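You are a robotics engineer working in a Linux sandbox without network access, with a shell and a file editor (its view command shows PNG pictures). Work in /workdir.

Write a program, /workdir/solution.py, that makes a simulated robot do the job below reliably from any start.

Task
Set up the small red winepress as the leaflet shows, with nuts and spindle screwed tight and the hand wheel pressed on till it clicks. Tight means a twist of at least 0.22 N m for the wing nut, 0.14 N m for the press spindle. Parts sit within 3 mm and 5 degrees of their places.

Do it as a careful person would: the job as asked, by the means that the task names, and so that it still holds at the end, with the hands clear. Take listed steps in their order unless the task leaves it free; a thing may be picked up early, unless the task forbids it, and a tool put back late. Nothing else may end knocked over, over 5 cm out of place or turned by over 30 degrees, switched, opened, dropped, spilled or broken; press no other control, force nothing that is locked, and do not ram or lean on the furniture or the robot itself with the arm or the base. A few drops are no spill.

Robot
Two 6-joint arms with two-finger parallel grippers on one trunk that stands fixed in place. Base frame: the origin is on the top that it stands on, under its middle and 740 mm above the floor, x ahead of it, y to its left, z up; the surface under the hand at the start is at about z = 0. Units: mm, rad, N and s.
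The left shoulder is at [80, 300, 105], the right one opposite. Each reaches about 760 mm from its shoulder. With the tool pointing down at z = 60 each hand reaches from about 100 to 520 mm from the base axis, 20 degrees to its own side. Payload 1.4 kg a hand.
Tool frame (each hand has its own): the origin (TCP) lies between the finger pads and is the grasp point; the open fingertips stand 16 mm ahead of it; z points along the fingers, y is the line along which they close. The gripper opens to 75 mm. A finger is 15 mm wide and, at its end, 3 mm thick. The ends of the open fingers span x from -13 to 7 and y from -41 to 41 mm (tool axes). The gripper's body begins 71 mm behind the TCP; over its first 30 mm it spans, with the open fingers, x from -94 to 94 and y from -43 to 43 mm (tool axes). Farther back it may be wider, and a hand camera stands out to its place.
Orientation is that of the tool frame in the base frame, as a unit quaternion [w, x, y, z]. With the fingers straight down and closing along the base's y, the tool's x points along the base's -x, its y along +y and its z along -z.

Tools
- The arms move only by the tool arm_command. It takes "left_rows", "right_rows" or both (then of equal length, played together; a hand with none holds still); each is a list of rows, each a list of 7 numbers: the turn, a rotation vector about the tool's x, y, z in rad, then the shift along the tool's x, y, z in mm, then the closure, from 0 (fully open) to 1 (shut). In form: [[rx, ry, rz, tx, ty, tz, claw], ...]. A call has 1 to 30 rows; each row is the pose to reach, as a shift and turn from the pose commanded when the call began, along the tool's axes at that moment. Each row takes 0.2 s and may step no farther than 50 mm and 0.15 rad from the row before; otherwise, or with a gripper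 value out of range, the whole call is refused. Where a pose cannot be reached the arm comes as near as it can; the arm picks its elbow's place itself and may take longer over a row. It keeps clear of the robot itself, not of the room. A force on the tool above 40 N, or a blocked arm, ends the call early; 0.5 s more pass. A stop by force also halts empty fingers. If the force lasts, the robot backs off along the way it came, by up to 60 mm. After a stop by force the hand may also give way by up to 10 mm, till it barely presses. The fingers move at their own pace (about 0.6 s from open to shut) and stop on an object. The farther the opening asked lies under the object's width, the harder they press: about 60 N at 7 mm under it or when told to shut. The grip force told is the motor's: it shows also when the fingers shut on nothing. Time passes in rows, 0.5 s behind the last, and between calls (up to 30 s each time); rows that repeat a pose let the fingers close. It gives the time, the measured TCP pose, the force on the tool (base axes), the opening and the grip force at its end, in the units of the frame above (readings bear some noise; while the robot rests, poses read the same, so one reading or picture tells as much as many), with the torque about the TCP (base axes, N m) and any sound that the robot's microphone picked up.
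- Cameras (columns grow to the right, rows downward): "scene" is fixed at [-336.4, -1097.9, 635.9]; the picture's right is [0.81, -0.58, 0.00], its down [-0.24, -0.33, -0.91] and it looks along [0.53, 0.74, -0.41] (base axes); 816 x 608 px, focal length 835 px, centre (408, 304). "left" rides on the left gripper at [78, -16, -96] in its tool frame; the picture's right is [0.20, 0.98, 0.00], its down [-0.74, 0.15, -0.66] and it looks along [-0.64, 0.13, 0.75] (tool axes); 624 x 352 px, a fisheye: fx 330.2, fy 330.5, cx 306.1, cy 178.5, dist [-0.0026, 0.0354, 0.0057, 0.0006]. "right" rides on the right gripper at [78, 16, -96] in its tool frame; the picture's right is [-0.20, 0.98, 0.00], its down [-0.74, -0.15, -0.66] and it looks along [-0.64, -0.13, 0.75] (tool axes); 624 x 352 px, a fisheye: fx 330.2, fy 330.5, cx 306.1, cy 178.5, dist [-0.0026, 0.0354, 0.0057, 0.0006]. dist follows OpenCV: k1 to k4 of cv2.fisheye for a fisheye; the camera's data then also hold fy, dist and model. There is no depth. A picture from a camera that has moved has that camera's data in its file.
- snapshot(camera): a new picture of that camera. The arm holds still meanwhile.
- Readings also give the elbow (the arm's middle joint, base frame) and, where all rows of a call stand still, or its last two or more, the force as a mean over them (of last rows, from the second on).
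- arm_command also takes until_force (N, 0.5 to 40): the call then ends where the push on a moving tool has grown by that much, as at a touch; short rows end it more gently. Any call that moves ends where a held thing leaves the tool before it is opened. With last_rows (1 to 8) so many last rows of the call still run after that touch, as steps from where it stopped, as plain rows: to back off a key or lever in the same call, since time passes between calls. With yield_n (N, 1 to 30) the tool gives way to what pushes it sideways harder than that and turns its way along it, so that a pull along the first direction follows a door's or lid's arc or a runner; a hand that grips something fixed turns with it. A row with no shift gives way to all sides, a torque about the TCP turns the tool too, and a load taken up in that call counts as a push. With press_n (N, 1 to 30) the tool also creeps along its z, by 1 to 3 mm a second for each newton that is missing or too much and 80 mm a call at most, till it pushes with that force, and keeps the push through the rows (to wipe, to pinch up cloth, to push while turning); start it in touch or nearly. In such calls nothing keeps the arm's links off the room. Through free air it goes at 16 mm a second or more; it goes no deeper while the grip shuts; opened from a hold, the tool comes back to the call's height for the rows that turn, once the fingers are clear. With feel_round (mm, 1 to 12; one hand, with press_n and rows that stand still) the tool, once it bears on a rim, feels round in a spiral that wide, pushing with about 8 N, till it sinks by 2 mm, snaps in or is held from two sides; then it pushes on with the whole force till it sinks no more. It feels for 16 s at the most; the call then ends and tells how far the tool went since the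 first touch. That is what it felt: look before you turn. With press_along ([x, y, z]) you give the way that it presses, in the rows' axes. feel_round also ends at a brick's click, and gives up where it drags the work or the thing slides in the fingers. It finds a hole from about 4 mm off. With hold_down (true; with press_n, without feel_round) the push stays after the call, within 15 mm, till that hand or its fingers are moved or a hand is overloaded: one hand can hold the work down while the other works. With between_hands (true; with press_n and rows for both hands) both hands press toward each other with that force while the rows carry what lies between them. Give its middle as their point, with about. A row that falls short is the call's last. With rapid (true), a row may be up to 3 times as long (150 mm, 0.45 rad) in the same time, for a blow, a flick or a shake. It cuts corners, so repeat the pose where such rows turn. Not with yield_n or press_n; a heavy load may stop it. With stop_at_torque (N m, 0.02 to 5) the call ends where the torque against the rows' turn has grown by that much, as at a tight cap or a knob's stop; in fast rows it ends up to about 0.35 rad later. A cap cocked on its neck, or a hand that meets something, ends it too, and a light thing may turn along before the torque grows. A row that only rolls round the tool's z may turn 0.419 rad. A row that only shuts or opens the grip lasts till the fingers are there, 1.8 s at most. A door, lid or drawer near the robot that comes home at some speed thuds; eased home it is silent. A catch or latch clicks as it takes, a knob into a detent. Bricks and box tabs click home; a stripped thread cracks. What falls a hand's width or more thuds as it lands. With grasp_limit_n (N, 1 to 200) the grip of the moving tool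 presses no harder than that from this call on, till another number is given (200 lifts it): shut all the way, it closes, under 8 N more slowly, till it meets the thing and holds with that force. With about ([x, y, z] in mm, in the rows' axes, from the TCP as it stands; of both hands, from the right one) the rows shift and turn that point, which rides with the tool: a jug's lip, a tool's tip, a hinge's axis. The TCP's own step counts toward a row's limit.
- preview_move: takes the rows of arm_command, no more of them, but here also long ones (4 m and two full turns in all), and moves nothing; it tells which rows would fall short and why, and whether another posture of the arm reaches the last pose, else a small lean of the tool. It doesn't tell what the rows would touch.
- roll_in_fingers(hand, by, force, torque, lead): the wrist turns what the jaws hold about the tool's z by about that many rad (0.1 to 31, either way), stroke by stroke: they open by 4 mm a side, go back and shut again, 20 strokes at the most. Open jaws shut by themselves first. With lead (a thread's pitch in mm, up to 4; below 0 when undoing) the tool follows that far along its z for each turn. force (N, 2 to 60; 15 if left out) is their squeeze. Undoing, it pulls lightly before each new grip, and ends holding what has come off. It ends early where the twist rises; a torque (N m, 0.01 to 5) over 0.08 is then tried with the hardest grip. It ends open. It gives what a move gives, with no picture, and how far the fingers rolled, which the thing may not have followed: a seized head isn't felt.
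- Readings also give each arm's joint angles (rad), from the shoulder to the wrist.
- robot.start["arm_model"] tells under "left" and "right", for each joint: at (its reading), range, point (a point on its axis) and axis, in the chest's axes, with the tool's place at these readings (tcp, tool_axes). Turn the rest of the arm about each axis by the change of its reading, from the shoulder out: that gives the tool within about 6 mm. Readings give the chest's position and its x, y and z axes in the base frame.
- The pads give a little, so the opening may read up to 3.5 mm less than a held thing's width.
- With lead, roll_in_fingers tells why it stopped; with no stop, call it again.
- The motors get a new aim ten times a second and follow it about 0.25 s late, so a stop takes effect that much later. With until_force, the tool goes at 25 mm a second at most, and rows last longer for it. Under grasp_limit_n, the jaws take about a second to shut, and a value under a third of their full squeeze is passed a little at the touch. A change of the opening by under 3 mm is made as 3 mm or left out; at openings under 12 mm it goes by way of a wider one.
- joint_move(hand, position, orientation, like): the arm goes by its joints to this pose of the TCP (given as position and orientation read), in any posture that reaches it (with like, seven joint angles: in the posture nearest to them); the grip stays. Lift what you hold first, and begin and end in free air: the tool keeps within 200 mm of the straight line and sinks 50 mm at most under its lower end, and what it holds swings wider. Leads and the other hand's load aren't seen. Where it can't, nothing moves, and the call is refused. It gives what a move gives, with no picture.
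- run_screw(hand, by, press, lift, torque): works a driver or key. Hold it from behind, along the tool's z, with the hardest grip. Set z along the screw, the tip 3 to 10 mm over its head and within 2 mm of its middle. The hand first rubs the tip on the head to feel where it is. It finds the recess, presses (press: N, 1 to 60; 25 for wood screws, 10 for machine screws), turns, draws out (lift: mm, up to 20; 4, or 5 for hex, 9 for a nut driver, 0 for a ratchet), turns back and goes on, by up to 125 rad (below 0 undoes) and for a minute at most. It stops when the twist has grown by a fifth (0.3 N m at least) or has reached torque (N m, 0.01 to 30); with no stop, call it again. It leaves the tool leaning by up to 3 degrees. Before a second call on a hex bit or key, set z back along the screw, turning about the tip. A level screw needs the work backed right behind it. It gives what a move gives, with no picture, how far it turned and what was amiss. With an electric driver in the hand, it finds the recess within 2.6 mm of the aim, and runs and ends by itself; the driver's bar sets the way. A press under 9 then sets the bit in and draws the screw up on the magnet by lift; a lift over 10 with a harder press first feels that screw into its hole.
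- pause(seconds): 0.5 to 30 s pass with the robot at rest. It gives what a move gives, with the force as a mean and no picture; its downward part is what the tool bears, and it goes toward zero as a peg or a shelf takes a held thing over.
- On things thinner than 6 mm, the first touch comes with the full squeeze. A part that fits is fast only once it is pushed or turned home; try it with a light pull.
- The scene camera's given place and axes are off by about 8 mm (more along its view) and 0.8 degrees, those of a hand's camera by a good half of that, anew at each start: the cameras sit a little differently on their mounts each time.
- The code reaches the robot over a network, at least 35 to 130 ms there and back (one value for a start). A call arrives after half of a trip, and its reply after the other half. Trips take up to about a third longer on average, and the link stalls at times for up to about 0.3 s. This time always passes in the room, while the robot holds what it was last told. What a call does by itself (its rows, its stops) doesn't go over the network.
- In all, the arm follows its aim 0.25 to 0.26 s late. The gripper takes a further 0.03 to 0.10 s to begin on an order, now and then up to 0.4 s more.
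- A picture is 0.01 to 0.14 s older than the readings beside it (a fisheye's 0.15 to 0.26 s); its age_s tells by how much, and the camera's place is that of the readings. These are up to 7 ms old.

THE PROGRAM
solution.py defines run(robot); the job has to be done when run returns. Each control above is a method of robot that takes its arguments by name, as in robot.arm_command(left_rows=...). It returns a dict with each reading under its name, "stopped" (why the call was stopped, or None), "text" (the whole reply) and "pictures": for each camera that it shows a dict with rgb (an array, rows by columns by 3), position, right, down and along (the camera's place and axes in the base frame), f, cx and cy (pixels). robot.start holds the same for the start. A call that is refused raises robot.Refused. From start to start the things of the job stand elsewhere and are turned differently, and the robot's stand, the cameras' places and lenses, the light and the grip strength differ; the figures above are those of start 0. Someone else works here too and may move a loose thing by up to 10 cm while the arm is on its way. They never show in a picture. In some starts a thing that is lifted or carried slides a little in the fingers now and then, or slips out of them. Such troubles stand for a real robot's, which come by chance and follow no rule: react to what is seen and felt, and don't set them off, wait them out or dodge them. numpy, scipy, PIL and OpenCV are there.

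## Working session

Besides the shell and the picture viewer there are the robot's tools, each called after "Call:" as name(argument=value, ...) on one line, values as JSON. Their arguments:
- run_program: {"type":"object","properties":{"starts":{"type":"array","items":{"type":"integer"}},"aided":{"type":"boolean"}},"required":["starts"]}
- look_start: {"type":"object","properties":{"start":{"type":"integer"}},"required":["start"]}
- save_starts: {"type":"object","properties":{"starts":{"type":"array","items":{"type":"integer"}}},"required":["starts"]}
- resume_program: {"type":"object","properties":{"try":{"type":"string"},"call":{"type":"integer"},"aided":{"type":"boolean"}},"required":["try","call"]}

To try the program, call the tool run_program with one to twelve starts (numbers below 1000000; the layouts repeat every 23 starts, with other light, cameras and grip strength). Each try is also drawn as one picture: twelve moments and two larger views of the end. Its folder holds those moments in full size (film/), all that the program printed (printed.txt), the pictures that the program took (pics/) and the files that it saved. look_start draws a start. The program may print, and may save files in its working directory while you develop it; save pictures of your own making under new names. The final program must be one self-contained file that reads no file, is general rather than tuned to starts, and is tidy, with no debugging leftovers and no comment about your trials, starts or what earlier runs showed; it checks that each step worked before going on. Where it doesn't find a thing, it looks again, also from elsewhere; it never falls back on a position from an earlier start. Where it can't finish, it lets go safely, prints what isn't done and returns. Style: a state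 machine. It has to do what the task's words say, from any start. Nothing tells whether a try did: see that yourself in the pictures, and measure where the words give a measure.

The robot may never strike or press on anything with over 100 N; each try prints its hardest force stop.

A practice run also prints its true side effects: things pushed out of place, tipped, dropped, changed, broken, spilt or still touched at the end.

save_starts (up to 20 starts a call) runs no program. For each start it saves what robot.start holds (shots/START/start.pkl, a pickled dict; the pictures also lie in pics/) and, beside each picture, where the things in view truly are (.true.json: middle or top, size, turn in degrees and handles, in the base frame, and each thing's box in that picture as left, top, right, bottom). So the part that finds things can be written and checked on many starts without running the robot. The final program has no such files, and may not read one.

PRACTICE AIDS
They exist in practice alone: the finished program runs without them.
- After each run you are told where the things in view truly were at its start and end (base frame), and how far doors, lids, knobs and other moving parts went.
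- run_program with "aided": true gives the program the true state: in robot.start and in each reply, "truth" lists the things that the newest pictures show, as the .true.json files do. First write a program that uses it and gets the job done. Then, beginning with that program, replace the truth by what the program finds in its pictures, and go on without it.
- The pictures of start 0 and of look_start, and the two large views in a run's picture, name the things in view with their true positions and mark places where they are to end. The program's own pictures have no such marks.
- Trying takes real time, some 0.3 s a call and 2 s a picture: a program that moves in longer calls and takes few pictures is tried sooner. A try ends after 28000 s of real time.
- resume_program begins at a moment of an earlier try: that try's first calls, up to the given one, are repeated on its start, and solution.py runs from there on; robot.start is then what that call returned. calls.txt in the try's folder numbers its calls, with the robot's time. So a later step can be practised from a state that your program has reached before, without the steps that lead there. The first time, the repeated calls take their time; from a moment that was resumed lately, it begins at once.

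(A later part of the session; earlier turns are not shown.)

```bash
cd /workdir; cat src/70_scene.py src/75_paths.py
```

```text
# ---------------------------------------------------------------------------
# The scene: both arms and all things, kept up to date from pictures
# ---------------------------------------------------------------------------

# Postures of the left arm (mirrored for the right) whose pictures cover its side of the table.
SURVEY = np.array([
    [1.3, -0.15, 1.5, 1.4, 0.7, -1.9], [1.1, 0.2, 1.35, 1.3, 0.95, -1.85], [1.05, -0.35, 1.85, 1.4, 0.95, -1.85],
    [0.05, -0.1, 1.55, 1.25, 0.8, -1.8], [-0.35, 0.1, 1.25, 1.3, 0.45, -1.8], [-0.2, -0.4, 1.55, 1.45, 0, 0],
    [-0.35, -0.2, 1.55, 1.45, -0.8, 1.85], [0.25, -0.1, 1.65, 1.3, -0.85, 1.8], [-0.3, -0.55, 1.85, 1.45, -0.9, 1.8]])
SURVEY_OPENINGS = (75, 15, 45, 15, 15, 75, 15, 30, 15)
PARK = np.array([0.6, -0.5, 1.6, 1.35, 0, 0])
FINDING_ORDER = ("press", "ring", "hoop", "yoke", "rack", "block", "plunger", "wheel", "beaker", "parcel", "spindle", "nut")
ON_TABLE = np.array([1, 1, 0.02, 2e-4, 2e-4, 0.02])
USUAL_SUPPORT = {"parcel": 0.35, "spindle": 0.56, "beaker": 0.63, "nut": 0.66}
CONVINCING, DOUBTFUL = 0.62, 0.45
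COARSE_TO_FINE = ((12, 5), (8, 2.5), (4, 1.3), (3, 0.8))


def mirrored(q, side):
    return q * [side, 1, 1, 1, side, side]


class Sighting:
    """A shape that is fixed to a frame, as one picture shows it."""

    def __init__(self, picture, frame, shape, screens, reach, offset=np.eye(4)):
        self.picture, self.frame, self.offset = picture, frame, offset
        self.edges = Edges(picture, shape, self.pose, screens, reach)

    @property
    def pose(self):
        return inv(self.picture.eye.pose) @ self.frame.pose @ self.offset

    def term(self, blur):
        T, G = self.frame.relative(self.picture.eye)
        return (adjoint(inv(self.offset)) @ G, *self.edges.pull(T @ self.offset, blur))


class Scene:
    def __init__(self, robot):
        self.belief = Belief()
        self.arms = [Arm(robot, self.belief, hand) for hand in ("left", "right")]
        counts = dict.fromkeys(SHAPES, 1) | {"stave": 8, "nut": 2}
        self.things = [Thing(self.belief, kind) for kind, count in counts.items() for _ in range(count)]
        self.press, self.bench, self.searching = self.one("press"), None, False
        for stave, place in zip(self.all("stave"), RACK_PLACES):
            stave.put(place, [0.4, 0.4, 0.1, 0.002, 0.002, 0.01], self.one("rack"))

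    def all(self, kind):
        return [thing for thing in self.things if thing.kind == kind]

    def one(self, kind):
        return self.all(kind)[0]

    def fit(self, sightings, schedule):
        """Updates the belief from the sightings that `sightings(reach)` makes, coarse to fine."""
        def rounds():
            for reach, blur in schedule:
                seen = [sighting for sighting in sightings(reach) if sighting.edges.count > 3]
                for _ in range(3):
                    yield [sighting.term(blur) for sighting in seen]
        self.belief.update(rounds())

    def sightings(self, pictures, things, reach):
        known = [thing for thing in self.things if thing.known]
        poses = np.array([thing.pose for thing in known])
        for picture in pictures:
            seen = inv(picture.eye.pose) @ poses
            middles = np.array([apply(T, thing.shape.middle) for T, thing in zip(seen, known)])
            cones = np.arcsin(np.minimum(1, [thing.shape.radius for thing in known] / norm(middles)))
            for k, thing in enumerate(known):
                if thing in things and angle_between(middles[k], UP) < 1.0 + cones[k]:
                    near = np.flatnonzero(angle_between(middles, middles[k]) < cones + cones[k])
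                    screens = [apply(seen[j], known[j].shape.triangles) for j in near if j != k]
                    yield Sighting(picture, thing, thing.shape, [picture.gripper] + screens, reach)

    def finger_sightings(self, pictures, reach):
        for picture, side in itertools.product(pictures, (1, -1)):
            others = np.r_[GRIPPER_BODY.triangles, THICK_FINGERS[-side].triangles - [0, side * picture.opening / 2, 0]]
            screens = [apply(inv(picture.eye.local.value), others)]
            yield Sighting(picture, picture.eye.parent, FINGERS[side], screens, reach, shift(y=side * picture.opening / 2))

    def survey(self):
        """Takes pictures from above with both hands. Each keeps the arm's slack at its moment."""
        for arm in self.arms:
            arm.fix_aim()
            part = np.linspace(0, 1, 9)[1:]
            lean = turn(2, arm.q[0]) @ turn(1, -0.55 * part) @ turn(2, -arm.q[0])
            lift = shift(z=(270 - arm.pose[2, 3]) * part) @ about(arm.pose[:3, 3], lean) @ arm.pose
            arm.follow(np.r_[arm.tool.joints_for(lift), [mirrored(PARK, arm.side)]])
        pictures = []
        for arm in self.arms:
            for q, opening in zip(mirrored(SURVEY, arm.side), SURVEY_OPENINGS):
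                arm.claw = 1 - opening / FULL_OPENING
                arm.follow(np.linspace(arm.q, q, 30))
                tool = Tool(arm.tool.parent, arm.side, arm.tool.errors, self.belief.add(np.zeros(6), SLACK), arm.q)
                pictures.append(arm.snapshot(Frame(self.belief, tool, arm.eye.local)))
            arm.follow(np.linspace(arm.q, mirrored(PARK, arm.side), 30))
        return pictures

    def find_mount(self, arm, pictures):
        """Tries the camera all round its given place, and keeps the place from which the fingers fit best."""
        seen = list(self.finger_sightings([picture for picture in pictures if picture.wood is arm.wood], 30))
        moves = shift(*lattice(span(8, 1), span(8, 1), span(12, 2)).T)
        scores = sum(sighting.edges.agreement(inv(moves) @ sighting.pose, 2).sum(1) for sighting in seen)
        arm.eye.local.value = arm.eye.local.value @ moves[scores.argmax()]

    def calibrate(self, pictures):
        """Finds the arms' errors from the fingers, from shared features and from the table's plane."""
        for arm in self.arms:
            self.find_mount(arm, pictures)
        self.fit(lambda reach: self.finger_sightings(pictures, reach), COARSE_TO_FINE[1:])
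        for picture in pictures:
            picture.place_gripper()
        features = {picture: picture.features() for picture in pictures}
        overlaps = [Overlap(a, b, features) for a, b in itertools.combinations(pictures, 2)]
        overlaps = [overlap for overlap in overlaps if overlap.rays.shape[1] >= 8]
        self.belief.update([overlap.term(blur) for overlap in overlaps] for blur in (30, 20, 12, 8, 5, 3, 2, 1, 1))
        table = table_plane(pictures)
        for arm in self.arms:
            arm.tool.parent.local.value = inv(table) @ arm.tool.parent.pose
        ahead = level_grid((120, -150), (500, 150), 10).reshape(-1, 3)
        for arm in self.arms:
            own = [(picture, apply(inv(picture.eye.pose), ahead)) for picture in pictures if picture.wood is arm.wood]
            seen = [picture.tints_at(points[picture.shows(points, [picture.gripper])]) for picture, points in own]
            arm.wood[:] = np.median(np.concatenate(seen), 0)
        return overlaps

    def take_stock(self):
        """Surveys the table, calibrates both arms and finds the things."""
        lasting = len(self.belief.unknowns)
        pictures = self.survey()
        overlaps = self.calibrate(pictures)
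        top = TopView(pictures, AREA)
        self.bench = Bench(top)
        sheet = find_leaflet(np.concatenate([overlap.points() for overlap in overlaps]))
        if sheet is not None:
            self.one("leaflet").put(sheet, ON_TABLE * [2, 2, 1, 1, 1, 0.5])
        for kind in FINDING_ORDER:
            for thing in self.all(kind):
                self.locate(thing, top, RESTS[kind][:1], 0.15)
        self.fit(lambda reach: self.sightings(pictures, self.parts(), reach), COARSE_TO_FINE[2:])
        self.belief.drop_after(lasting)

    def parts(self):
        return [thing for thing in self.things if thing.known and thing.kind != "leaflet"]

    def support(self, picture, thing):
        """How well the picture bears out a thing's outline, against what is usual; 0 if it hardly shows it."""
        for sighting in self.sightings([picture], [thing], 3):
            if sighting.edges.count > 12:
                return sighting.edges.agreement(sighting.pose, 0.9).mean() / USUAL_SUPPORT.get(thing.kind, 0.72)
        return 0.0

    def examine(self, arm, thing, doubt, frame=None, instead=None):
        """Fits the scene to a new picture and tells how well it bears the thing out.

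        The fit is tried with the thing as it was, shifted by `doubt` and at `instead`; if none of these
        convinces, also with the arm farther off. A thing that no fit finds is left as it was.
        """
        picture, eye = arm.snapshot(), arm.eye.pose[:3, 3]
        near = [other for other in self.parts() if other is thing or norm(other.middle - eye) < 200 + other.shape.radius]
        before = self.belief.save()

        def attempt(scale, handicap, pose=None, wide=False):
            self.belief.restore(before)
            if pose is not None:
                thing.local.value = thing.local.value @ inv(thing.pose) @ pose
            thing.loosen(scale * doubt, frame)
            self.belief.loosen(arm.tool.slack, 3 * SLACK * wide)
            thing.root.loosen(3 * ON_TABLE * (wide and thing.root is not thing))
            self.fit(lambda reach: self.sightings([picture], near, reach), ((26, 10),) * wide + COARSE_TO_FINE)
            support = self.support(picture, thing)
            return support - handicap, support, self.belief.save()

        outcomes = [attempt(0.1, 0), attempt(1, 0.1)] + ([] if instead is None else [attempt(0.3, -0.03, instead)])
        if max(outcome[1] for outcome in outcomes) < CONVINCING + 0.15:
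            outcomes += [attempt(0.1, 0.1, instead, True), attempt(2.5, 0.15, None, True)]
        _, support, state = max(outcomes, key=lambda outcome: outcome[0])
        self.belief.restore(state if support > DOUBTFUL else before)
        if support <= DOUBTFUL:
            near = [other for other in near if other is not thing]
            self.fit(lambda reach: self.sightings([picture], near, reach), COARSE_TO_FINE)
        return support

    def locate(self, thing, top, rests, least_merit):
        """Looks for a thing wherever the table is free."""
        thing.found = False
        staves = [stave.local.value for stave in self.all("stave") if stave.parent is thing and stave.found]
        shape = make_rack(staves) if thing.kind == "rack" else thing.shape
        grid = top.grid + 4 * UP
        allowed = self.bench.inset(grid) > (-70 if thing.missed_at else -30)
        allowed &= np.minimum(self.distance(grid, 10), STAND.distance(grid)) > 3
        screens = {picture: [picture.gripper] for picture in top.pictures}
        guesses = [Guess(thing.kind, shape, pose, top.pictures, screens) for rest in rests
                   for pose in top.candidates(thing.kind, shape, *rest, allowed, 3 if shape.radius > 50 else 8)]
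        guesses = [guess for guess in guesses if self.distance(apply(guess.pose, shape.skin), 0).min() > -5]

        def merit(guess):
            return guess.merit - 0.08 * sum(norm(guess.middle - place) < 10 for place in thing.missed_at)

        best = max(guesses, key=merit, default=None)
        if best and merit(best) > least_merit:
            reverse = Guess(thing.kind, shape, about(best.middle, turn(2, np.pi)) @ best.pose, top.pictures, screens)
            thing.put(max(best, reverse, key=merit).pose, 2 * ON_TABLE)
            self.bench.take_in(apply(thing.pose, shape.skin))

    def distance(self, points, enough, but=()):
        """The distance of points from the things, exact up to `enough`."""
        nearest = np.full(points.shape[:-1], float(enough))
        solids = [(thing.shape, thing.pose) for thing in self.things if thing.known and thing not in but]
        for shape, pose in solids:
            offsets = points - apply(pose, shape.middle)
            near = np.einsum("...i,...i", offsets, offsets) < (shape.radius + enough) ** 2
            if near.any():
                nearest[near] = np.minimum(nearest[near], shape.distance(apply(inv(pose), points[near])))
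        return nearest
# ---------------------------------------------------------------------------
# Paths that keep clear of the table, the things and the robot itself
# ---------------------------------------------------------------------------

WIDE = 28.0
HIGH = np.array([0, -0.35, 1.25, 1.3, 0, 0])
SMALL_SHIFTS = shift(*(9 * unit(lattice((-1, 0, 1), (-1, 0, 1), (0, 1))[np.arange(18) != 8] * 1.0)).T)
SMALL_TURNS = np.concatenate([shift(z=3) @ turn(axis, [-0.08, 0.08]) for axis in range(3)])


def hand_balls(side, opening):
    finger = FINGER_BALLS + [0, opening / 2, 0, 0]
    return np.r_[finger, finger * [1, -1, 1, 1], HAND_BALLS, [CAMERA_BALL * [1, side, 1, 1]]]


def joint_line(a, b):
    return np.linspace(a, b, int(np.abs((b - a) * [2, 2, 2, 1, 1, 0.6]).max() / 0.08) + 2)[1:]


class Pilot:
    """Moves one arm through the scene."""

    def __init__(self, scene, arm):
        self.scene, self.arm = scene, arm
        self.other = next(other for other in scene.arms if other is not arm)
        self.random = np.random.default_rng(0)

    def room(self, q, opening, but=(), grasping=False):
        """The least free space round the arm, and what it carries, in each posture.

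        A thing that is being searched for may stand anywhere, so the height over the table counts less then.
        """
        arm, scene = self.arm, self.scene
        hand = hand_balls(arm.side, opening)
        if arm.held and not grasping:
            hand = np.r_[hand, np.c_[apply(arm.held.local.value, arm.held.shape.skin), np.zeros(150)]]
        frames = arm.tool.frames(q)
        groups = [(6, hand), (3, LINK_BALLS[3]), (2, LINK_BALLS[2]), (1, LINK_BALLS[1])]
        points = np.concatenate([apply(frames[link], balls[:, :3]) for link, balls in groups], 1)
        radii = np.concatenate([balls[:, 3] for _, balls in groups])
        above = points[..., 2] - radii
        if grasping:
            above[:, radii < 1] *= 6
        above = np.minimum(above - scene.bench.height(points), above / (5 if scene.searching else 1))
        free = np.minimum(above, scene.distance(points, 80, (*but, arm.held)) - radii)
        coarse = np.flatnonzero((radii[:-3] > 5) | (np.arange(len(radii) - 3) % 5 == 0))
        robot = STAND.distance(points[:, coarse])
        robot[:, :-5] = np.minimum(robot[:, :-5], UPPER_ARM.distance(apply(inv(frames[1]), points[:, coarse[:-5]])))
        if not grasping:
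            robot = np.minimum(robot, self.room_from_other(points[:, coarse]))
        return np.minimum(free.min(1), (robot - radii[coarse]).min(1)).clip(None, WIDE)

    def room_from_other(self, points):
        frames = self.other.tool.frames(self.other.q)
        groups = [*LINK_BALLS.items(), (6, np.array([(0, 0, -20, 60), (-44, 0, -90, 75), (70, 0, -100, 40)]))]
        centres = np.concatenate([apply(frames[link], balls[:, :3]) for link, balls in groups])
        return (norm(points[..., None, :] - centres) - np.concatenate([balls[:, 3] for _, balls in groups])).min(-1)

    def way_out(self, q):
        """Small steps that lead from a posture up and away into wide free space."""
        tool, opening = self.arm.tool, self.arm.opening
        path, room = [q], self.room(q[None], opening)[0]
        while room < WIDE and len(path) < 25:
            pose = tool.pose_at(path[-1])
            moves = np.r_[SMALL_SHIFTS, about(pose[:3, 3], SMALL_TURNS)]
            options = within_limits(tool.joints_for(moves @ pose), 0.03)
            rooms = self.room(options, opening)
            rises = tool.pose_at(options)[:, 2, 3] - pose[2, 3]
            best = np.argmax(rooms + 0.25 * rises - 3 * norm(options - path[-1]))
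            path.append(options[best])
            room = rooms[best]

    def bridge(self, start, goal):
        """The shortest free path over random raised postures; legs are checked as they are needed."""
        opening = self.arm.opening
        needed = min(WIDE - 6, self.room(np.array([start, goal]), opening).min() - 2)
        for scatter in (0.1, 0.25, 0.4):
            nodes = start + self.random.uniform(-0.1, 1.1, (80, 1)) * (goal - start)
            nodes[:, 1:4] += self.random.uniform(0, 1.1, (80, 1)) * (HIGH - nodes)[:, 1:4]
            nodes = within_limits(nodes + self.random.normal(0, scatter, nodes.shape), 0.05)
            nodes = np.r_[[start, goal], nodes[self.room(nodes, opening) >= WIDE]]
            lengths = norm((nodes[:, None] - nodes) * [2, 2, 2, 1, 1, 0.6]) + 0.2
            free = set()
            for _ in range(80):
                _, before = dijkstra(lengths, indices=1, return_predecessors=True)
                stops = [0]
                while before[stops[-1]] >= 0:
                    stops.append(before[stops[-1]])
                legs = list(zip(stops, stops[1:]))
                for i, j in [leg for leg in legs if leg not in free]:
                    if self.room(joint_line(nodes[i], nodes[j]), opening).min() < needed:
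                        lengths[i, j] = lengths[j, i] = 0
                        break
                    free.add((i, j))
                else:
                    if legs:
                        return np.concatenate([joint_line(nodes[i], nodes[j]) for i, j in legs])
                    break
        raise Trouble(f"the {self.arm.hand} arm finds no free path")

    def run(self, path, free=True):
        self.arm.follow(path, np.clip(1.3 * self.room(path, self.arm.opening), 8, 36), free)

    def withdraw(self):
        path = self.way_out(self.arm.q)
        if len(path) > 1:
            self.run(path[1:], False)

    def travel(self, goal):
        """Goes to a posture, by the shortest way if that is no tighter than its ends."""
        arm = self.arm
        goal = within_limits(goal, 0.02)
        if self.room(arm.q[None], arm.opening)[0] < 4:
            self.withdraw()
        path = joint_line(arm.q, goal)
        rooms = self.room(np.r_[[arm.q], path], arm.opening)
        if rooms.min() < min(rooms[0], rooms[-1]) - 1 or (rooms < WIDE - 6).sum() > 5:
            out, back = self.way_out(arm.q), self.way_out(goal)[::-1]
            path = np.r_[out[1:], self.bridge(out[-1], back[0]), back[1:]]
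        self.run(path)

    def viewpoint(self, point, distance, pitch, unlike=()):
        """A free posture whose camera sees a point from about `pitch` above, unlike the given directions."""
        arm = self.arm
        azimuth, down, roll, extra = lattice(span(180, 20)[1:], pitch + span(15, 15), span(180, 20)[1:], (0, 60, 140)).T
        sights = shift(*point) @ turn(2, azimuth * DEG) @ turn(1, (90 + down) * DEG) @ shift(z=-distance - extra)
        q = arm.tool.joints_for(sights @ turn(2, roll * DEG) @ turn(0, -0.27) @ inv(arm.eye.local.value))
        cost = 0.3 * norm(q - arm.q) + np.abs(down - pitch) / 30 + extra / 50
        for direction in unlike:
            cost += 3 * np.abs(sights[:, :3, 2] @ direction) ** 2
        order = [k for k in np.argsort(cost) if joint_room(q[k]) > 0.08]
        for chosen in np.array_split(np.array(order[:300], int), 10) if len(order) >= 10 else ():
            lines = np.linspace(sights[chosen, :3, 3], point + 45 * -sights[chosen, :3, 2], 14, axis=1)
            clear = np.minimum(self.scene.distance(lines, 10, [self.other.held]), self.room_from_other(lines) + 35)
            good = chosen[(clear.min(1) > 3) & (self.room(q[chosen], arm.opening) > WIDE - 6)]
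            if len(good):
                return q[good[0]]

    def park(self):
        if np.abs(self.arm.q - mirrored(PARK, self.arm.side)).max() > 0.1:
            self.travel(mirrored(PARK, self.arm.side))
```

```bash
cd /workdir; cat src/60_arm.py src/30_belief.py
```

```text
# ---------------------------------------------------------------------------
# Driving a soft arm with friction
# ---------------------------------------------------------------------------

FULL_OPENING = 75.0
STIFFNESS = np.array([80.0, 80.0, 80.0, 10.0, 10.0, 10.0]) * 1000
SLACK = np.array([0.12, 0.12, 0.15, 0.2, 0.2, 0.2]) * DEG
READING_NOISE = np.full(6, 0.03 * DEG)
MOUNTS = {1: motion([78, -16, -96, -0.599, -0.488, 1.304]), -1: motion([78, 16, -96, -0.516, -0.633, 1.690])}
SWINGS = lattice([1], *[(-1, 1)] * 5) * [1.0, 1.5, 1.5, 1.5, 1.5, 1.2] * DEG
USUAL_LEAD = np.r_[0.22, 0.3, 0.3, 0.4, 0.4, 0.3, 0, 0.1, 0.07, 0.1, 0.1, 0.1, np.zeros(12)] * DEG
LEAD_SPREAD = np.repeat([0.12, 0.04, 0.15, 0.06], 6) * DEG
ORIGIN = np.zeros(3)


class Trouble(Exception):
    """Something didn't go as it should; the state machine decides what follows."""


def paced(path, speeds):
    """Rows along a joint path, at about the given mm a row for each leg, eased at both ends."""
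    poses = forward(path, 0)
    steps = six_vector(inv(poses[:-1]) @ poses[1:])
    lengths = np.max([norm(steps[:, :3]), 330 * norm(steps[:, 3:]), 240 * np.abs(np.diff(path, axis=0)).max(1)], 0)
    times = np.r_[0, np.cumsum(lengths / speeds + 1e-6)]
    rows = int(times[-1]) + 4
    rates = np.minimum(1, np.minimum(np.arange(1, rows + 1) / 2, np.arange(rows, 0, -1) ** 1.5 / 8))
    at = times[-1] * np.cumsum(rates) / rates.sum()
    return np.stack([np.interp(at, times, joint) for joint in path.T], 1)


def within_limits(q, margin):
    """The nearest posture that the joints allow. Where the elbow can't stretch enough, its neighbours make up for it."""
    lack = np.maximum(0, JOINT_LOW[2] + margin - q[..., 2:3])
    return np.clip(q + lack * [0, -0.49, 1, -0.51, 0, 0], JOINT_LOW + margin, JOINT_HIGH - margin)


def give(frames, point):
    """How far each joint's aim has to lie beyond the joint for a point of the tool to press down with 1 N."""
    return -jacobian(frames, apply(frames[-1], point))[..., 2] / STIFFNESS


class Friction:
    """Learns how far each joint's aim has to lead the joint: friction, sag and the load's weight."""

    def __init__(self):
        self.belief = Belief()
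        self.model = self.belief.add(USUAL_LEAD, LEAD_SPREAD)
        self.weight, self.load_at = self.belief.add(np.zeros(1), [0.0]), ORIGIN

    def terms(self, q, direction):
        load = gravity_torque(q)
        factors = np.stack([direction, direction * np.abs(load), np.ones_like(q), load], -2)
        lift = -give(links(q, 0), self.load_at)
        return np.concatenate([factors[..., k, None, :] * np.eye(6) for k in range(4)] + [lift[..., None]], -1)

    def lead(self, q, direction):
        return self.terms(q, direction + 0 * q) @ np.r_[self.model.value, self.weight.value]

    def learn(self, q, direction, lead, spread):
        weight = np.diag(np.ones(6) / spread ** 2)
        surprise = np.clip(lead - self.lead(q, direction), -5 * spread, 5 * spread)
        self.belief.loosen(self.model, np.repeat([0.01, 0, 0.04, 0], 6) * DEG)
        self.belief.update([[(self.terms(q, direction), weight, weight @ surprise)]])

    def forget(self):
        self.belief.reset(self.model, USUAL_LEAD, LEAD_SPREAD)

    def expect_load(self, weight, point=ORIGIN):
        self.belief.reset(self.weight, np.array([weight]), [0.2 * weight])
        self.load_at = point


class Arm:
    def __init__(self, robot, belief, hand):
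        self.robot, self.belief, self.hand = robot, belief, hand
        self.side = 1 if hand == "left" else -1
        base = Frame(belief, None, belief.add(np.eye(4), [8, 8, 8, 0.03, 0.03, 0.03]))
        flex, flex_spread = np.array([[0, 0.7, 0.95, 7, 13, 13], [0.1, 0.4, 0.4, 2, 3, 4]]) / 1000
        errors = belief.add(np.r_[np.zeros(6), flex], np.r_[np.full(6, 0.035), flex_spread])
        self.tool = Tool(base, self.side, errors, belief.add(np.zeros(6), SLACK), self.joints(robot.start))
        self.eye = Frame(belief, self.tool, belief.add(MOUNTS[self.side], [3, 3, 5, 0.006, 0.006, 0.006]))
        self.friction, self.wood = Friction(), np.zeros(3)
        self.reply, self.held, self.claw, self.clicked = robot.start, None, 0.0, False
        self.forget_aim()

    q = property(lambda self: self.tool.q)
    pose = property(lambda self: self.tool.pose)
    opening = property(lambda self: self.reply[self.hand + "_opening"])
    twist = property(lambda self: self.reply[self.hand + "_ft_torque"][2])
    base = property(lambda self: np.array([60.0, 300.0 * self.side, 0.0]))

    def joints(self, reply):
        q = np.array(reply[self.hand + "_joint angles"], float)[[0, 1, 3, 4, 5, 6]]
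        return (q - [0, 0, 0, 0, np.pi / 2, 0]) * [-self.side, 1, 1, 1, -self.side, -self.side]

    def read(self, reply):
        q = self.joints(reply)
        self.belief.fade(self.tool.slack, np.exp(-norm(q - self.q) / 1.5), SLACK)
        self.belief.loosen(self.tool.slack, READING_NOISE)
        self.reply, self.tool.q = reply, q
        self.clicked |= any(sound in str(reply.get("heard")) for sound in ("click", "snap"))

    def forget_aim(self):
        """Rows count from the commanded pose; after a stop that is only known roughly."""
        self.aim, self.aim_known, self.direction = self.q, False, np.zeros(6)

    def fix_aim(self):
        """In free air, a joint move makes the commanded pose known again."""
        if self.aim_known:
            return
        aim = within_limits(self.aim, 0.02)
        pose = forward(aim, self.side)
        x, y, z, w = Rotation.from_matrix(pose[:3, :3]).as_quat().tolist()
        try:
            self.read(self.robot.joint_move(hand=self.hand, position=pose[:3, 3].tolist(), orientation=[w, x, y, z]))
            self.aim, self.aim_known = aim, True
        except self.robot.Refused:
            pass

    def send(self, aims, **options):
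        """Plays joint aims as rows, split where a step or a call would be too long."""
        aims = np.r_[[self.aim], within_limits(aims, 0.005)]
        poses = forward(aims, self.side)
        steps = six_vector(inv(poses[:-1]) @ poses[1:])
        parts = np.maximum(norm(steps[:, :3]) / 46, norm(steps[:, 3:]) / 0.14).astype(int) + 1
        aims = np.concatenate([np.linspace(a, b, n + 1)[1:] for a, b, n in zip(aims, aims[1:], parts)])
        for chunk in np.array_split(aims, -(-len(aims) // 30)):
            steps = six_vector(inv(forward(self.aim, self.side)) @ forward(chunk, self.side))
            rows = np.c_[steps[:, 3:], steps[:, :3], np.full(len(steps), self.claw)].tolist()
            try:
                reply = self.robot.arm_command(**{self.hand + "_rows": rows}, **options)
            except self.robot.Refused as refusal:
                raise Trouble(f"a move of the {self.hand} arm was refused: {refusal}")
            self.read(reply)
            self.aim = chunk[-1]
            if reply["stopped"] or any("out of reach" in key for key in reply):
                self.forget_aim()
                raise Trouble(f"the {self.hand} arm stopped short: {reply['stopped'] or 'out of reach'}")

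    def lead_for(self, rows):
        """The aims that take the joints along the rows against their friction."""
        directions, last = [], self.q
        for q in rows:
            self.direction = np.clip(self.direction + (q - last) / (0.08 * DEG), -1, 1)
            directions.append(self.direction)
            last = q
        return rows + self.friction.lead(rows, np.array(directions))

    def bear(self, rows, point, forces, swings=0.0):
        """Follows rows while a point of the tool presses down with the given forces.

        Meanwhile all joints swing to and fro, which keeps them from sticking and rocks the tool about that point.
        """
        frames = self.tool.frames(rows[-1])
        swing = SWINGS[norm(SWINGS @ jacobian(frames, apply(frames[-1], point))[:, :3]).argmin()]
        beats = swings * (-1) ** (np.arange(len(rows)) // 2)
        self.direction = np.zeros(6)
        bends = forces[:, None] * give(self.tool.frames(rows), point)
        self.send(rows + self.friction.lead(rows, self.direction) + bends + np.outer(beats, swing))

    def arrive(self, q, leeway, spread):
        """Learns from the lag at the end of a move in free air, unless the tool is more than `leeway` off."""
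        if norm((self.tool.pose_at(within_limits(q, 0.01)) - self.pose)[:3, 3]) > leeway + 9 * (not self.aim_known):
            self.friction.forget()
            raise Trouble(f"the {self.hand} arm is held back")
        self.friction.learn(self.q, self.direction, self.aim - self.q, spread)

    def settle(self, q, point, swing):
        """In free air, a swing that dies down leaves the joints nearer to their aims than a plain move does."""
        self.bear(np.tile(q, (18, 1)), point, np.zeros(18), np.r_[np.linspace(swing, 0.2, 17), 0])
        self.arrive(q, 10, 0.17 * DEG)

    def follow(self, path, speed=32, free=True):
        """Runs along a joint path, through free air or in touch with something."""
        rows = paced(np.r_[[self.q], path], speed)
        self.send(self.lead_for(np.r_[rows, rows[-1:]]))
        if free:
            self.arrive(rows[-1], 17, np.where(np.abs(self.direction) > 0.99, 0.25, 0.7) * DEG)

    def straight(self, pose, start=None):
        """The joint path on which the tool goes straight to a pose."""
        return self.tool.joints_for(between(self.pose if start is None else start, pose, np.linspace(0, 1, 13)[1:]))

    def relax(self):
        """Takes the strain off the joints, so that the tool stays where it is and pushes nothing."""
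        self.direction = np.zeros(6)
        self.send(np.linspace(self.aim, self.q + self.friction.lead(self.q, self.direction), 3)[1:])

    def grip(self, opening, force=200):
        self.claw = float(np.clip(1 - opening / FULL_OPENING, 0, 1))
        self.send(np.tile(self.aim, (2, 1)), grasp_limit_n=force)

    def still_picture(self):
        """A picture that keeps its camera's place when the arm moves on."""
        return self.snapshot(types.SimpleNamespace(pose=self.eye.pose, local=self.eye.local))

    def snapshot(self, eye=None):
        data = self.robot.snapshot(camera=self.hand)["pictures"][self.hand]
        return Picture(data, eye or self.eye, self.opening, self.wood)
# ---------------------------------------------------------------------------
# What is known about the arms and the things: one Gaussian over a tree of frames
# ---------------------------------------------------------------------------

class Unknown:
    """A pose or a list of numbers that the belief estimates."""

    def __init__(self, value, at):
        self.value, self.at = value, at


class Belief:
    def __init__(self):
        self.unknowns = []
        self.cov = np.zeros((0, 0))

    def add(self, value, spread):
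        size = len(self.cov)
        self.unknowns.append(Unknown(value, slice(size, size + len(spread))))
        self.cov = np.pad(self.cov, (0, len(spread)))
        self.reset(self.unknowns[-1], value, spread)
        return self.unknowns[-1]

    def drop_after(self, count):
        del self.unknowns[count:]
        size = self.unknowns[-1].at.stop
        self.cov = self.cov[:size, :size]

    def reset(self, unknown, value, spread):
        unknown.value = value
        self.cov[unknown.at] = self.cov[:, unknown.at] = 0
        self.loosen(unknown, spread)

    def loosen(self, unknown, spread):
        """Adds doubt: standard deviations, or a matrix whose columns are independent errors."""
        root = np.diag(spread) if np.ndim(spread) == 1 else spread
        self.cov[unknown.at, unknown.at] += root @ root.T

    def fade(self, unknown, kept, spread):
        """Lets a list of numbers drift back toward zero with the given spread."""
        unknown.value = unknown.value * kept
        self.cov[unknown.at] *= kept
        self.cov[:, unknown.at] *= kept
        self.loosen(unknown, np.sqrt(1 - kept ** 2) * spread)

    def save(self):
        return [unknown.value for unknown in self.unknowns], self.cov.copy()

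    def restore(self, saved):
        for unknown, value in zip(self.unknowns, saved[0]):
            unknown.value = value
        self.cov = saved[1].copy()

    def update(self, rounds):
        """Iterated Kalman update. Each round lists (Jacobian, information, gradient) terms."""
        before, size = self.save()[0], len(self.cov)
        change, cov = np.zeros(size), self.cov
        for terms in rounds:
            information, gradient = np.zeros((size, size)), np.zeros(size)
            for G, H, g in terms:
                used = np.flatnonzero(G.any(0))
                information[np.ix_(used, used)] += G[:, used].T @ H @ G[:, used]
                gradient += g @ G
            cov = np.linalg.solve(np.eye(size) + self.cov @ information, self.cov)
            change = cov @ (gradient + information @ change)
            for unknown, value in zip(self.unknowns, before):
                step = change[unknown.at]
                unknown.value = value + step if value.ndim == 1 else value @ motion(step)
        self.cov = (cov + cov.T) / 2


class Frame:
    """A frame whose pose in its parent frame is estimated."""

    def __init__(self, belief, parent, local):
        self.belief, self.parent, self.local = belief, parent, local

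    @property
    def pose(self):
        return self.parent.pose @ self.local.value if self.parent else self.local.value

    def jacobian(self):
        """How the frame moves in the world with each number of the belief."""
        G = self.parent.jacobian() if self.parent else np.zeros((6, len(self.belief.cov)))
        G[:, self.local.at] += adjoint(self.pose)
        return G

    def relative(self, other):
        """This frame as the other sees it, and the Jacobian of that in its own axes."""
        pose = self.pose
        return inv(other.pose) @ pose, adjoint(inv(pose)) @ (self.jacobian() - other.jacobian())


class Tool(Frame):
    """The true tool frame: joint readings plus their offsets, flex under gravity and slack."""

    def __init__(self, base, side, errors, slack, q):
        super().__init__(base.belief, base, None)
        self.side, self.errors, self.slack, self.q = side, errors, slack, q

    def joint_error(self, q):
        offset, flex = self.errors.value.reshape(2, 6)
        return offset + flex * gravity_torque(q) + self.slack.value

    def frames(self, q):
        return self.parent.pose @ np.array(links(q + self.joint_error(q), self.side))

    def pose_at(self, q):
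        return self.parent.pose @ forward(q + self.joint_error(q), self.side)

    def joints_for(self, pose):
        """The joint readings at which the tool truly has this pose."""
        true = inverse(inv(self.parent.pose) @ pose, self.side)
        return true - self.joint_error(true - self.joint_error(true))

    @property
    def pose(self):
        return self.pose_at(self.q)

    def jacobian(self):
        columns = jacobian(self.frames(self.q), np.zeros(3)).T
        G = self.parent.jacobian()
        G[:, self.errors.at] = np.c_[columns, columns * gravity_torque(self.q)]
        G[:, self.slack.at] = columns
        return G


class Thing(Frame):
    """A part, lying on the table, seated on another part or held by a tool."""

    def __init__(self, belief, kind):
        super().__init__(belief, None, belief.add(np.eye(4), np.zeros(6)))
        self.kind, self.shape = kind, SHAPES[kind]
        self.found = self.seated = False
        self.missed_at = []

    @property
    def known(self):
        return self.found and getattr(self.parent, "known", True)

    @property
    def root(self):
        """The thing at the bottom of the pile that this one is in."""
        return self.parent.root if isinstance(self.parent, Thing) else self

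    @property
    def middle(self):
        return apply(self.pose, self.shape.middle)

    def errors(self, spread, frame):
        """Errors along and about a frame's axes (else the world's, through the middle) in the thing's own."""
        return adjoint(inv(self.pose) @ (shift(*self.middle) if frame is None else frame)) * spread

    def put(self, pose, spread, parent=None, frame=None):
        self.parent, self.found = parent, True
        self.local.value = inv(parent.pose) @ pose if parent else pose
        self.belief.reset(self.local, self.local.value, self.errors(spread, frame))

    def loosen(self, spread, frame=None):
        self.belief.loosen(self.local, self.errors(spread, frame))
```

```bash
cd /workdir; cat src/50_search.py; cat dev/z11.py dev/z5.py dev/final.py
```

```text
# ---------------------------------------------------------------------------
# Finding the table and the things on it
# ---------------------------------------------------------------------------

AREA = np.array([[20.0, -760.0], [780.0, 860.0]])
CELL = 2.0
LYING = turn(0, np.pi / 2)
LYING_NUT = shift(z=8.4) @ LYING @ shift(z=-11)
TIPPED_NUT = shift(z=7.2) @ turn(0, 122 * DEG) @ shift(z=-11)

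# The ways in which a thing can rest on the table, the usual one first, each with the turn after which
# it looks the same.
RESTS = {
    "press": [(np.eye(4), 2 * np.pi)],
    "ring": [(np.eye(4), np.pi / 4)],
    "hoop": [(np.eye(4), np.pi / 4)],
    "yoke": [(np.eye(4), np.pi)],
    "rack": [(np.eye(4), 2 * np.pi)],
    "block": [(np.eye(4), np.pi / 2)],
    "beaker": [(np.eye(4), 0)],
    "parcel": [(np.eye(4), 0)],
    "plunger": [(np.eye(4), 0)],
    "wheel": [(np.eye(4), 0)],
    "nut": [(LYING_NUT, 2 * np.pi), (np.eye(4), np.pi), (TIPPED_NUT, 2 * np.pi),
            (LYING_NUT @ turn(2, 20 * DEG), 2 * np.pi), (LYING_NUT @ turn(2, -20 * DEG), 2 * np.pi)],
    "spindle": [(shift(z=11.5) @ turn(0, 83 * DEG) @ shift(z=-39), 2 * np.pi)],
    "stave": [(np.eye(4), np.pi), (shift(z=6) @ turn(1, np.pi / 2) @ shift(z=-45), 2 * np.pi),
              (shift(z=13) @ LYING @ shift(z=-45), 2 * np.pi)],
}

# The ways to lay a thing down, the best first. A nut that is laid with its wings level rolls over.
STEADY_RESTS = RESTS | {"nut": RESTS["nut"][1:]}

# Redness, yellowness and brightness against the table's wood, and how much they vary.
RED, BLACK, OAK = (0.8, -0.3, -0.5), (-0.29, -0.5, -0.72), (0.12, 0.2, -0.35)
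TINTS = {
    "press": ((0.25, -0.05, -0.5), (0.3, 0.2, 0.4)), "hoop": (RED, (0.35, 0.25, 0.4)), "yoke": (RED, (0.35, 0.25, 0.4)),
    "ring": (BLACK, (0.15, 0.2, 0.3)), "wheel": (BLACK, (0.15, 0.2, 0.3)),
    "rack": (OAK, (0.12, 0.2, 0.3)), "plunger": (OAK, (0.12, 0.2, 0.3)), "stave": ((0.11, 0.23, -0.05), (0.06, 0.1, 0.25)),
    "block": ((-0.03, 0, 0), (0.1, 0.15, 0.2)), "parcel": ((-0.06, -0.03, 0.02), (0.08, 0.12, 0.12)),
    "beaker": ((-0.14, -0.24, -0.2), (0.12, 0.15, 0.2)), "nut": ((-0.03, 0.4, -0.1), (0.12, 0.18, 0.3)),
    "spindle": ((-0.22, -0.42, -0.25), (0.1, 0.16, 0.3)),
}


def tint_misfit(kind, tint, channels=3):
    usual, spread = TINTS[kind]
    return (((tint - usual) / spread)[..., :channels] ** 2).sum(-1)


def level_grid(low, high, step):
    x, y = (np.arange(a, b, step) for a, b in zip(low, high))
    return np.stack(np.broadcast_arrays(x[:, None], y[None], 0.0), -1)


def table_plane(pictures):
    """The frame of the nearly level plane on which the pictures' textures agree best."""
    tile, heights = 10, span(40, 2)
    grid = level_grid((60, -700), (710, 800), 5)
    total, squares = np.zeros((2, len(heights)) + grid.shape[:2], np.float32)
    for picture in pictures:
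        grey = np.float32(picture.rgb).sum(2)
        fine = cv2.GaussianBlur(grey, (0, 0), 1.0) - cv2.GaussianBlur(grey, (0, 0), 2.5)
        fine *= picture.open_pixels() / np.sqrt(cv2.GaussianBlur(fine ** 2, (0, 0), 5) + 9)
        into = inv(picture.eye.pose)
        under, level, over = (picture.project(apply(into, grid + z * UP)) for z in (-40, 0, 40))
        for k, u in enumerate(heights / 40):
            texture = sample(fine, level + u * (over - under) / 2 + u * u * ((over + under) / 2 - level))
            total[k] += texture
            squares[k] += texture ** 2
    rows, columns = np.array(grid.shape[:2]) // tile
    match = (total ** 2 - squares).reshape(len(heights), rows, tile, columns, tile).mean((2, 4))
    match = np.arcsinh(match.reshape(len(heights), -1))
    middles = grid.reshape(rows, tile, columns, tile, 3).mean((1, 3)).reshape(-1, 3) - [350, 0, -1]
    plane = np.zeros(3)
    for steps in ((0.005, 0.003, 2), (0.001, 0.0006, 0.4)):
        planes = plane + lattice(span(12, 1), span(12, 1), span(12, 1)) * steps
        index = (planes @ middles.T - heights[0]) / 2
        scores = sum(np.interp(at, np.arange(len(heights)), m) for at, m in zip(index.T, match.T))
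        plane = planes[scores.argmax()]
    return motion([350, 0, plane[2], plane[1], -plane[0], 0]) @ shift(x=-350)


def find_leaflet(points):
    """The pose of the leaning sheet on which the most features lie."""
    points = points[(points[:, 2] > 15) & (points[:, 0] < AREA[1, 0] - 40)]
    best, pose = 40, None
    for yaw in span(15, 0.5) * DEG:
        sheet = apply(inv(turn(2, yaw) @ LEAFLET_LEAN), points)
        for level in sheet[:40 * (len(sheet) // 40):len(sheet) // 40 or 1, 2]:
            across = np.sort(sheet[np.abs(sheet[:, 2] - level) < 2.5, 1])
            ends = np.searchsorted(across, across + 410)
            first = (ends - np.arange(len(ends))).argmax()
            if ends[first] - first > best:
                best, middle = ends[first] - first, np.percentile(across[first:ends[first]], [0.5, 99.5]).mean()
                pose = turn(2, yaw) @ shift(level / LEAFLET_LEAN[0, 2], middle)
    return pose


class Bench:
    """The bare wood. Past its rim other things may stand, the taller the farther out."""

    def __init__(self, top):
        wood = np.uint8((np.abs(top.paint[..., :2]) < [0.22, 0.24]).all(-1))
        gains, cells = cv2.morphologyEx(wood, cv2.MORPH_OPEN, np.ones((9, 9))).ravel() - 0.3, top.grid.reshape(-1, 3)
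        self.inward, self.rim = np.array([[1.0, 0]]), AREA[0, :1]
        for side in (90, -90, 180):
            normals = turn(2, (side + span(6, 0.5)) * DEG)[:, :2, 0]
            levels = (np.int32((cells[:, :2] @ normal + 1000) / CELL) for normal in normals)
            cut_off = np.cumsum([np.bincount(level, gains * (self.inset(cells) > 0), 1000) for level in levels], 1)
            k, level = np.unravel_index(cut_off.argmin(), cut_off.shape)
            self.inward, self.rim = np.r_[self.inward, [normals[k]]], np.r_[self.rim, (level + 1) * CELL - 1000]
        self.gaps = CELL * cv2.distanceTransform(cv2.medianBlur(wood, 7), cv2.DIST_L2, 3)

    def bare(self, points):
        """How far points are from anything that isn't the colour of wood."""
        cells = ((points[..., :2] - AREA[0]) / CELL).astype(int).clip(0, np.array(self.gaps.shape) - 1)
        return self.gaps[cells[..., 0], cells[..., 1]]

    def take_in(self, points):
        """Moves the rim out past points at which a part was found."""
        self.rim = np.minimum(self.rim, (points[:, :2] @ self.inward.T).min(0))

    def inset(self, points):
        return (points[..., :2] @ self.inward.T - self.rim).min(-1)

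    def height(self, points):
        return np.clip(-0.6 * (self.inset(points) + 15), 0, 130)


class TopView:
    """The pictures laid onto level planes, on which level edges keep their true shape."""

    MARGIN = 90

    def __init__(self, pictures, area):
        self.pictures, self.low = pictures, area[0]
        self.grid = level_grid(*area, CELL)
        self.masks = [picture.open_pixels() for picture in pictures]
        self.slices, self.paint = {}, self.tints(10)

    def layers(self, z):
        """Per picture: the window of cells that it shows, their colours and their weights."""
        for picture, mask in zip(self.pictures, self.masks):
            eye = picture.eye.pose
            into = inv(eye)
            coarse = self.grid[::8, ::8] + z * UP
            quality = ((eye[2, 3] - z) / norm(coarse - eye[:3, 3])).clip(0, 1)
            cells = np.argwhere((sample(mask, picture.project(apply(into, coarse))) > 0) & (quality > 0.5))
            if not len(cells):
                continue
            window = tuple(slice(max(0, 8 * a - 8), 8 * b + 9) for a, b in zip(cells.min(0), cells.max(0)))
            points = self.grid[window] + z * UP
            uv = picture.project(apply(into, points))
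            steep = ((eye[2, 3] - z) / norm(points - eye[:3, 3]) - 0.5).clip(0, 1)
            blur = max(0.3, 0.35 * CELL * picture.focal[0] / max(eye[2, 3] - z, 60))
            colours = sample(cv2.GaussianBlur(picture.rgb, (0, 0), blur), uv)
            yield picture, window, colours, np.float32(2 * steep * sample(mask, uv))

    def edges(self, z):
        if z not in self.slices:
            total = np.zeros((8,) + self.grid.shape[:2], np.float32)
            weights = np.full(self.grid.shape[:2], 0.1, np.float32)
            for _, window, colours, weight in self.layers(z):
                gx, gy, noise = colour_gradients(colours)
                for k, edge in enumerate(edge_maps(gy, gx, noise)):
                    total[k][window] += weight * edge
                weights[window] += weight
            spread = [cv2.GaussianBlur(cv2.dilate(edge / weights, np.ones((2, 2))), (0, 0), 0.7) for edge in total]
            self.slices[z] = [np.pad(np.int8(100 * (edge - cv2.blur(edge, (15, 15)))), self.MARGIN)
                              for edge in spread]
        return self.slices[z]

    def tints(self, z):
        """Each cell's tint against the wood; far from any tint where no picture shows the cell."""
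        total = np.zeros(self.grid.shape[:2] + (4,), np.float32) + [0.01, 0.01, 0.01, 1e-3]
        for picture, window, colours, weight in self.layers(z):
            total[window] += np.dstack([picture.against_wood(tints(colours)) * weight[..., None], weight])
        return np.float32(total[..., :3] / total[..., 3:])

    def candidates(self, kind, shape, rest, period, allowed, count):
        """The poses at which the shape's outline from above and its colour fit best."""
        far = turn(0, np.pi) @ shift(z=-3000) @ rest
        points, tangents, _ = outline(shape, far, 2 / 3000)
        chosen = np.linspace(0, len(points) - 1, min(len(points), 70)).astype(int)
        points, tangents = apply(rest, points[chosen]), tangents[chosen] @ rest[:3, :3].T
        levels = np.array([6, 11, 16, 22, 26, 33, 39, 48, 60, 66, 96, 167, 192])
        levels = levels[np.abs(points[:, 2:] - levels).argmin(1)]
        rows, columns = self.grid.shape[:2]
        skin = apply(rest, shape.skin[::8])
        paint = np.exp(-tint_misfit(kind, self.paint, 2) / 2) * 20 * len(points) / len(skin)
        paint = np.pad(np.int16(paint), self.MARGIN)
        best, best_yaw = np.zeros((rows, columns), np.int16), np.zeros((rows, columns), np.float32)
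        for yaw in np.linspace(0, period, int(period * norm(points[:, :2]).mean() / 2.5) + 2)[:-1]:
            score = np.zeros((rows, columns), np.int16)
            cells = np.rint(apply(turn(2, yaw), points)[:, :2] / CELL).astype(int) + self.MARGIN
            for (i, j), k, z in zip(cells, normal_index(apply(turn(2, yaw), tangents)), levels):
                score += self.edges(z)[k][i:i + rows, j:j + columns]
            for i, j in np.rint(apply(turn(2, yaw), skin)[:, :2] / CELL).astype(int) + self.MARGIN:
                score += paint[i:i + rows, j:j + columns]
            best_yaw[score > best] = yaw
            np.maximum(best, score, out=best)
        poses, best = [], best * allowed
        for _ in range(count):
            i, j = np.unravel_index(best.argmax(), best.shape)
            poses.append(shift(*self.grid[i, j] - [1, 1, 0]) @ turn(2, best_yaw[i, j]) @ rest)
            best[max(0, i - 6):i + 7, max(0, j - 6):j + 7] = 0
        return poses


class Guess:
    """A shape at a pose on the table, fitted to pictures and judged by them."""

    def __init__(self, kind, shape, pose, pictures, screens):
        self.kind, self.shape, self.pose = kind, shape, pose
        views = [(picture, inv(picture.eye.pose)) for picture in pictures]
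        for reach, blur in ((6, 2.5), (4, 1.2), (3, 0.8)):
            found = [(Edges(picture, shape, into @ self.pose, screens[picture], reach), into) for picture, into in views]
            found = [(edges, into) for edges, into in found if edges.share > 0.4 and edges.count > 8]
            found = sorted(found, key=lambda pair: -pair[0].count)[:5]
            views = [(edges.picture, into) for edges, into in found]
            for _ in range(3 if found else 0):
                self.slide(found, blur)
        self.support, self.tint = 0.0, np.zeros(3)
        if found:
            agreement = np.concatenate([edges.agreement(into @ self.pose, 0.8) for edges, into in found])
            self.support = agreement.sum() / (len(agreement) + 10)
            self.tint = np.median([self.tint_in(picture, into, screens[picture]) for picture, into in views], 0)

    @property
    def middle(self):
        return apply(self.pose, self.shape.middle)

    @property
    def merit(self):
        return self.support - 0.02 * tint_misfit(self.kind, self.tint)

    def slide(self, found, blur):
        frame = shift(*self.middle)
        ways = adjoint(inv(self.pose) @ frame)[:, [0, 1, 5]]
        H, g = map(sum, zip(*(edges.pull(into @ self.pose, blur) for edges, into in found)))
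        step = np.linalg.solve(ways.T @ H @ ways + np.diag([0.05, 0.05, 30]), ways.T @ g)
        self.pose = frame @ shift(*step[:2]) @ turn(2, step[2]) @ inv(frame) @ self.pose

    def tint_in(self, picture, into, screens):
        T = into @ self.pose
        skin, ground = apply(T, self.shape.skin), apply(into, polygon(self.shape.radius + 8, 0, 40, self.middle[:2]))
        own, around = (picture.tints_at(points[picture.shows(points, [apply(T, self.shape.triangles), *screens])])
                       for points in (skin, ground))
        if not len(own) or not len(around):
            return np.zeros(3)
        return np.r_[picture.against_wood(np.median(own, 0))[:2], np.median(own[:, 2]) - np.median(around[:, 2])]
# when did rack staves move?
import sys; sys.path.insert(0,'/workdir/dev')
from truths import *
for run in sys.argv[1:]:
    L=load(run);last=None;li=0;dev=open(f'/workdir/runs/{run}/dev.txt').read().split('\n')
    for i,(n,k,r) in enumerate(L):
        if not isinstance(r,dict): continue
        T=[(*t['centre'][:2],t['yaw'],t['tilt']) for t in r.get('truth',[]) if 'oak stave' in t['name'] and 49<t['centre'][2]<53]
        if not T: continue
        T=np.array(T)
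        if last is not None:
            d=np.linalg.norm(T[:,None,:2]-last[None,:,:2],axis=2).min(1)
            if (d>2.5).any() or (T[:,3].max()>last[:,3].max()+2):
                st=[l for l in dev if l and int(l[1:l.index(']')])<i and l.split()[1].isupper() and l.split()[1]!='PRINT'][-1]
                print(run,li,i,n,'moved',d.round().astype(int),'yaw',T[0,2],'tilt',T[:,3].astype(int),st[:22])
            T=np.r_[T,last[np.linalg.norm(last[:,None,:2]-T[None,:,:2],axis=2).min(1)>20]] if (d<=2.5).all() else T
        last=T;li=i
import sys; sys.path.insert(0,'/workdir/dev')
from truths import *
run,a,b,kind=sys.argv[1],int(sys.argv[2]),int(sys.argv[3]),sys.argv[4]
L=load(run);last=None
for i,(n,k,r) in enumerate(L):
    if a<=i<=b and isinstance(r,dict) and n!='snapshot':
        h='left' if 'left_rows' in k or k.get('hand')=='left' or k.get('camera')=='left' else 'right'
        T=[(*map(int,t['centre']),int(t['yaw']),t['tilt']) for t in r.get('truth',[]) if kind in t['name'] and t['centre'][2]<90]
        print(i,n[:4],h[0],len(k.get(h+'_rows',[])),r[h+'_position'],'F',r[h+'_force'],r.get('heard') or '',T if T!=last else '');last=T
"""true final offsets (press frame) of the parts"""
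import sys; sys.path.insert(0,'/workdir/dev')
from truths import *
for run in sys.argv[1:]:
    L=load(run); last={}
    for n,k,r in L:
        if isinstance(r,dict) and r.get('truth'):
            by={}
            for t in r['truth']: by.setdefault(t['name'].split()[-1],[]).append(t)
            for kk,v in by.items():
                if len(v)>=len(last.get(kk,[])) or kk!='nut': last[kk]=v
    st=np.array([t['centre'][:2] for t in last['stave']]); nuts=np.array([t['centre'] for t in last['nut']])
    if (nuts[:,2]>185).all() and len(nuts)==2:
        c=nuts[:,:2].mean(0); d=nuts[0,:2]-nuts[1,:2]; d*=np.sign(d[1]); yaw=np.arctan2(-d[0],d[1])
    else: c=np.array(last['ring'][0]['centre'][:2]); yaw=0
    R=np.array([[np.cos(yaw),-np.sin(yaw)],[np.sin(yaw),np.cos(yaw)]])
    out=f'{run} axis {c} yaw {np.degrees(yaw):.1f}: '
    for kk in 'beaker ring parcel hoop plunger yoke spindle wheel'.split():
        if kk in last:
            t=last[kk][0]; o=(np.array(t['centre'][:2])-c)@R-([-90,-90] if kk=='beaker' else 0)
            out+=f"{kk} {o[0]:.1f},{o[1]:.1f},z{t['centre'][2]:.0f}"+(f",t{t['tilt']}" if t['tilt'] else '')+' | '
    print(out)
```

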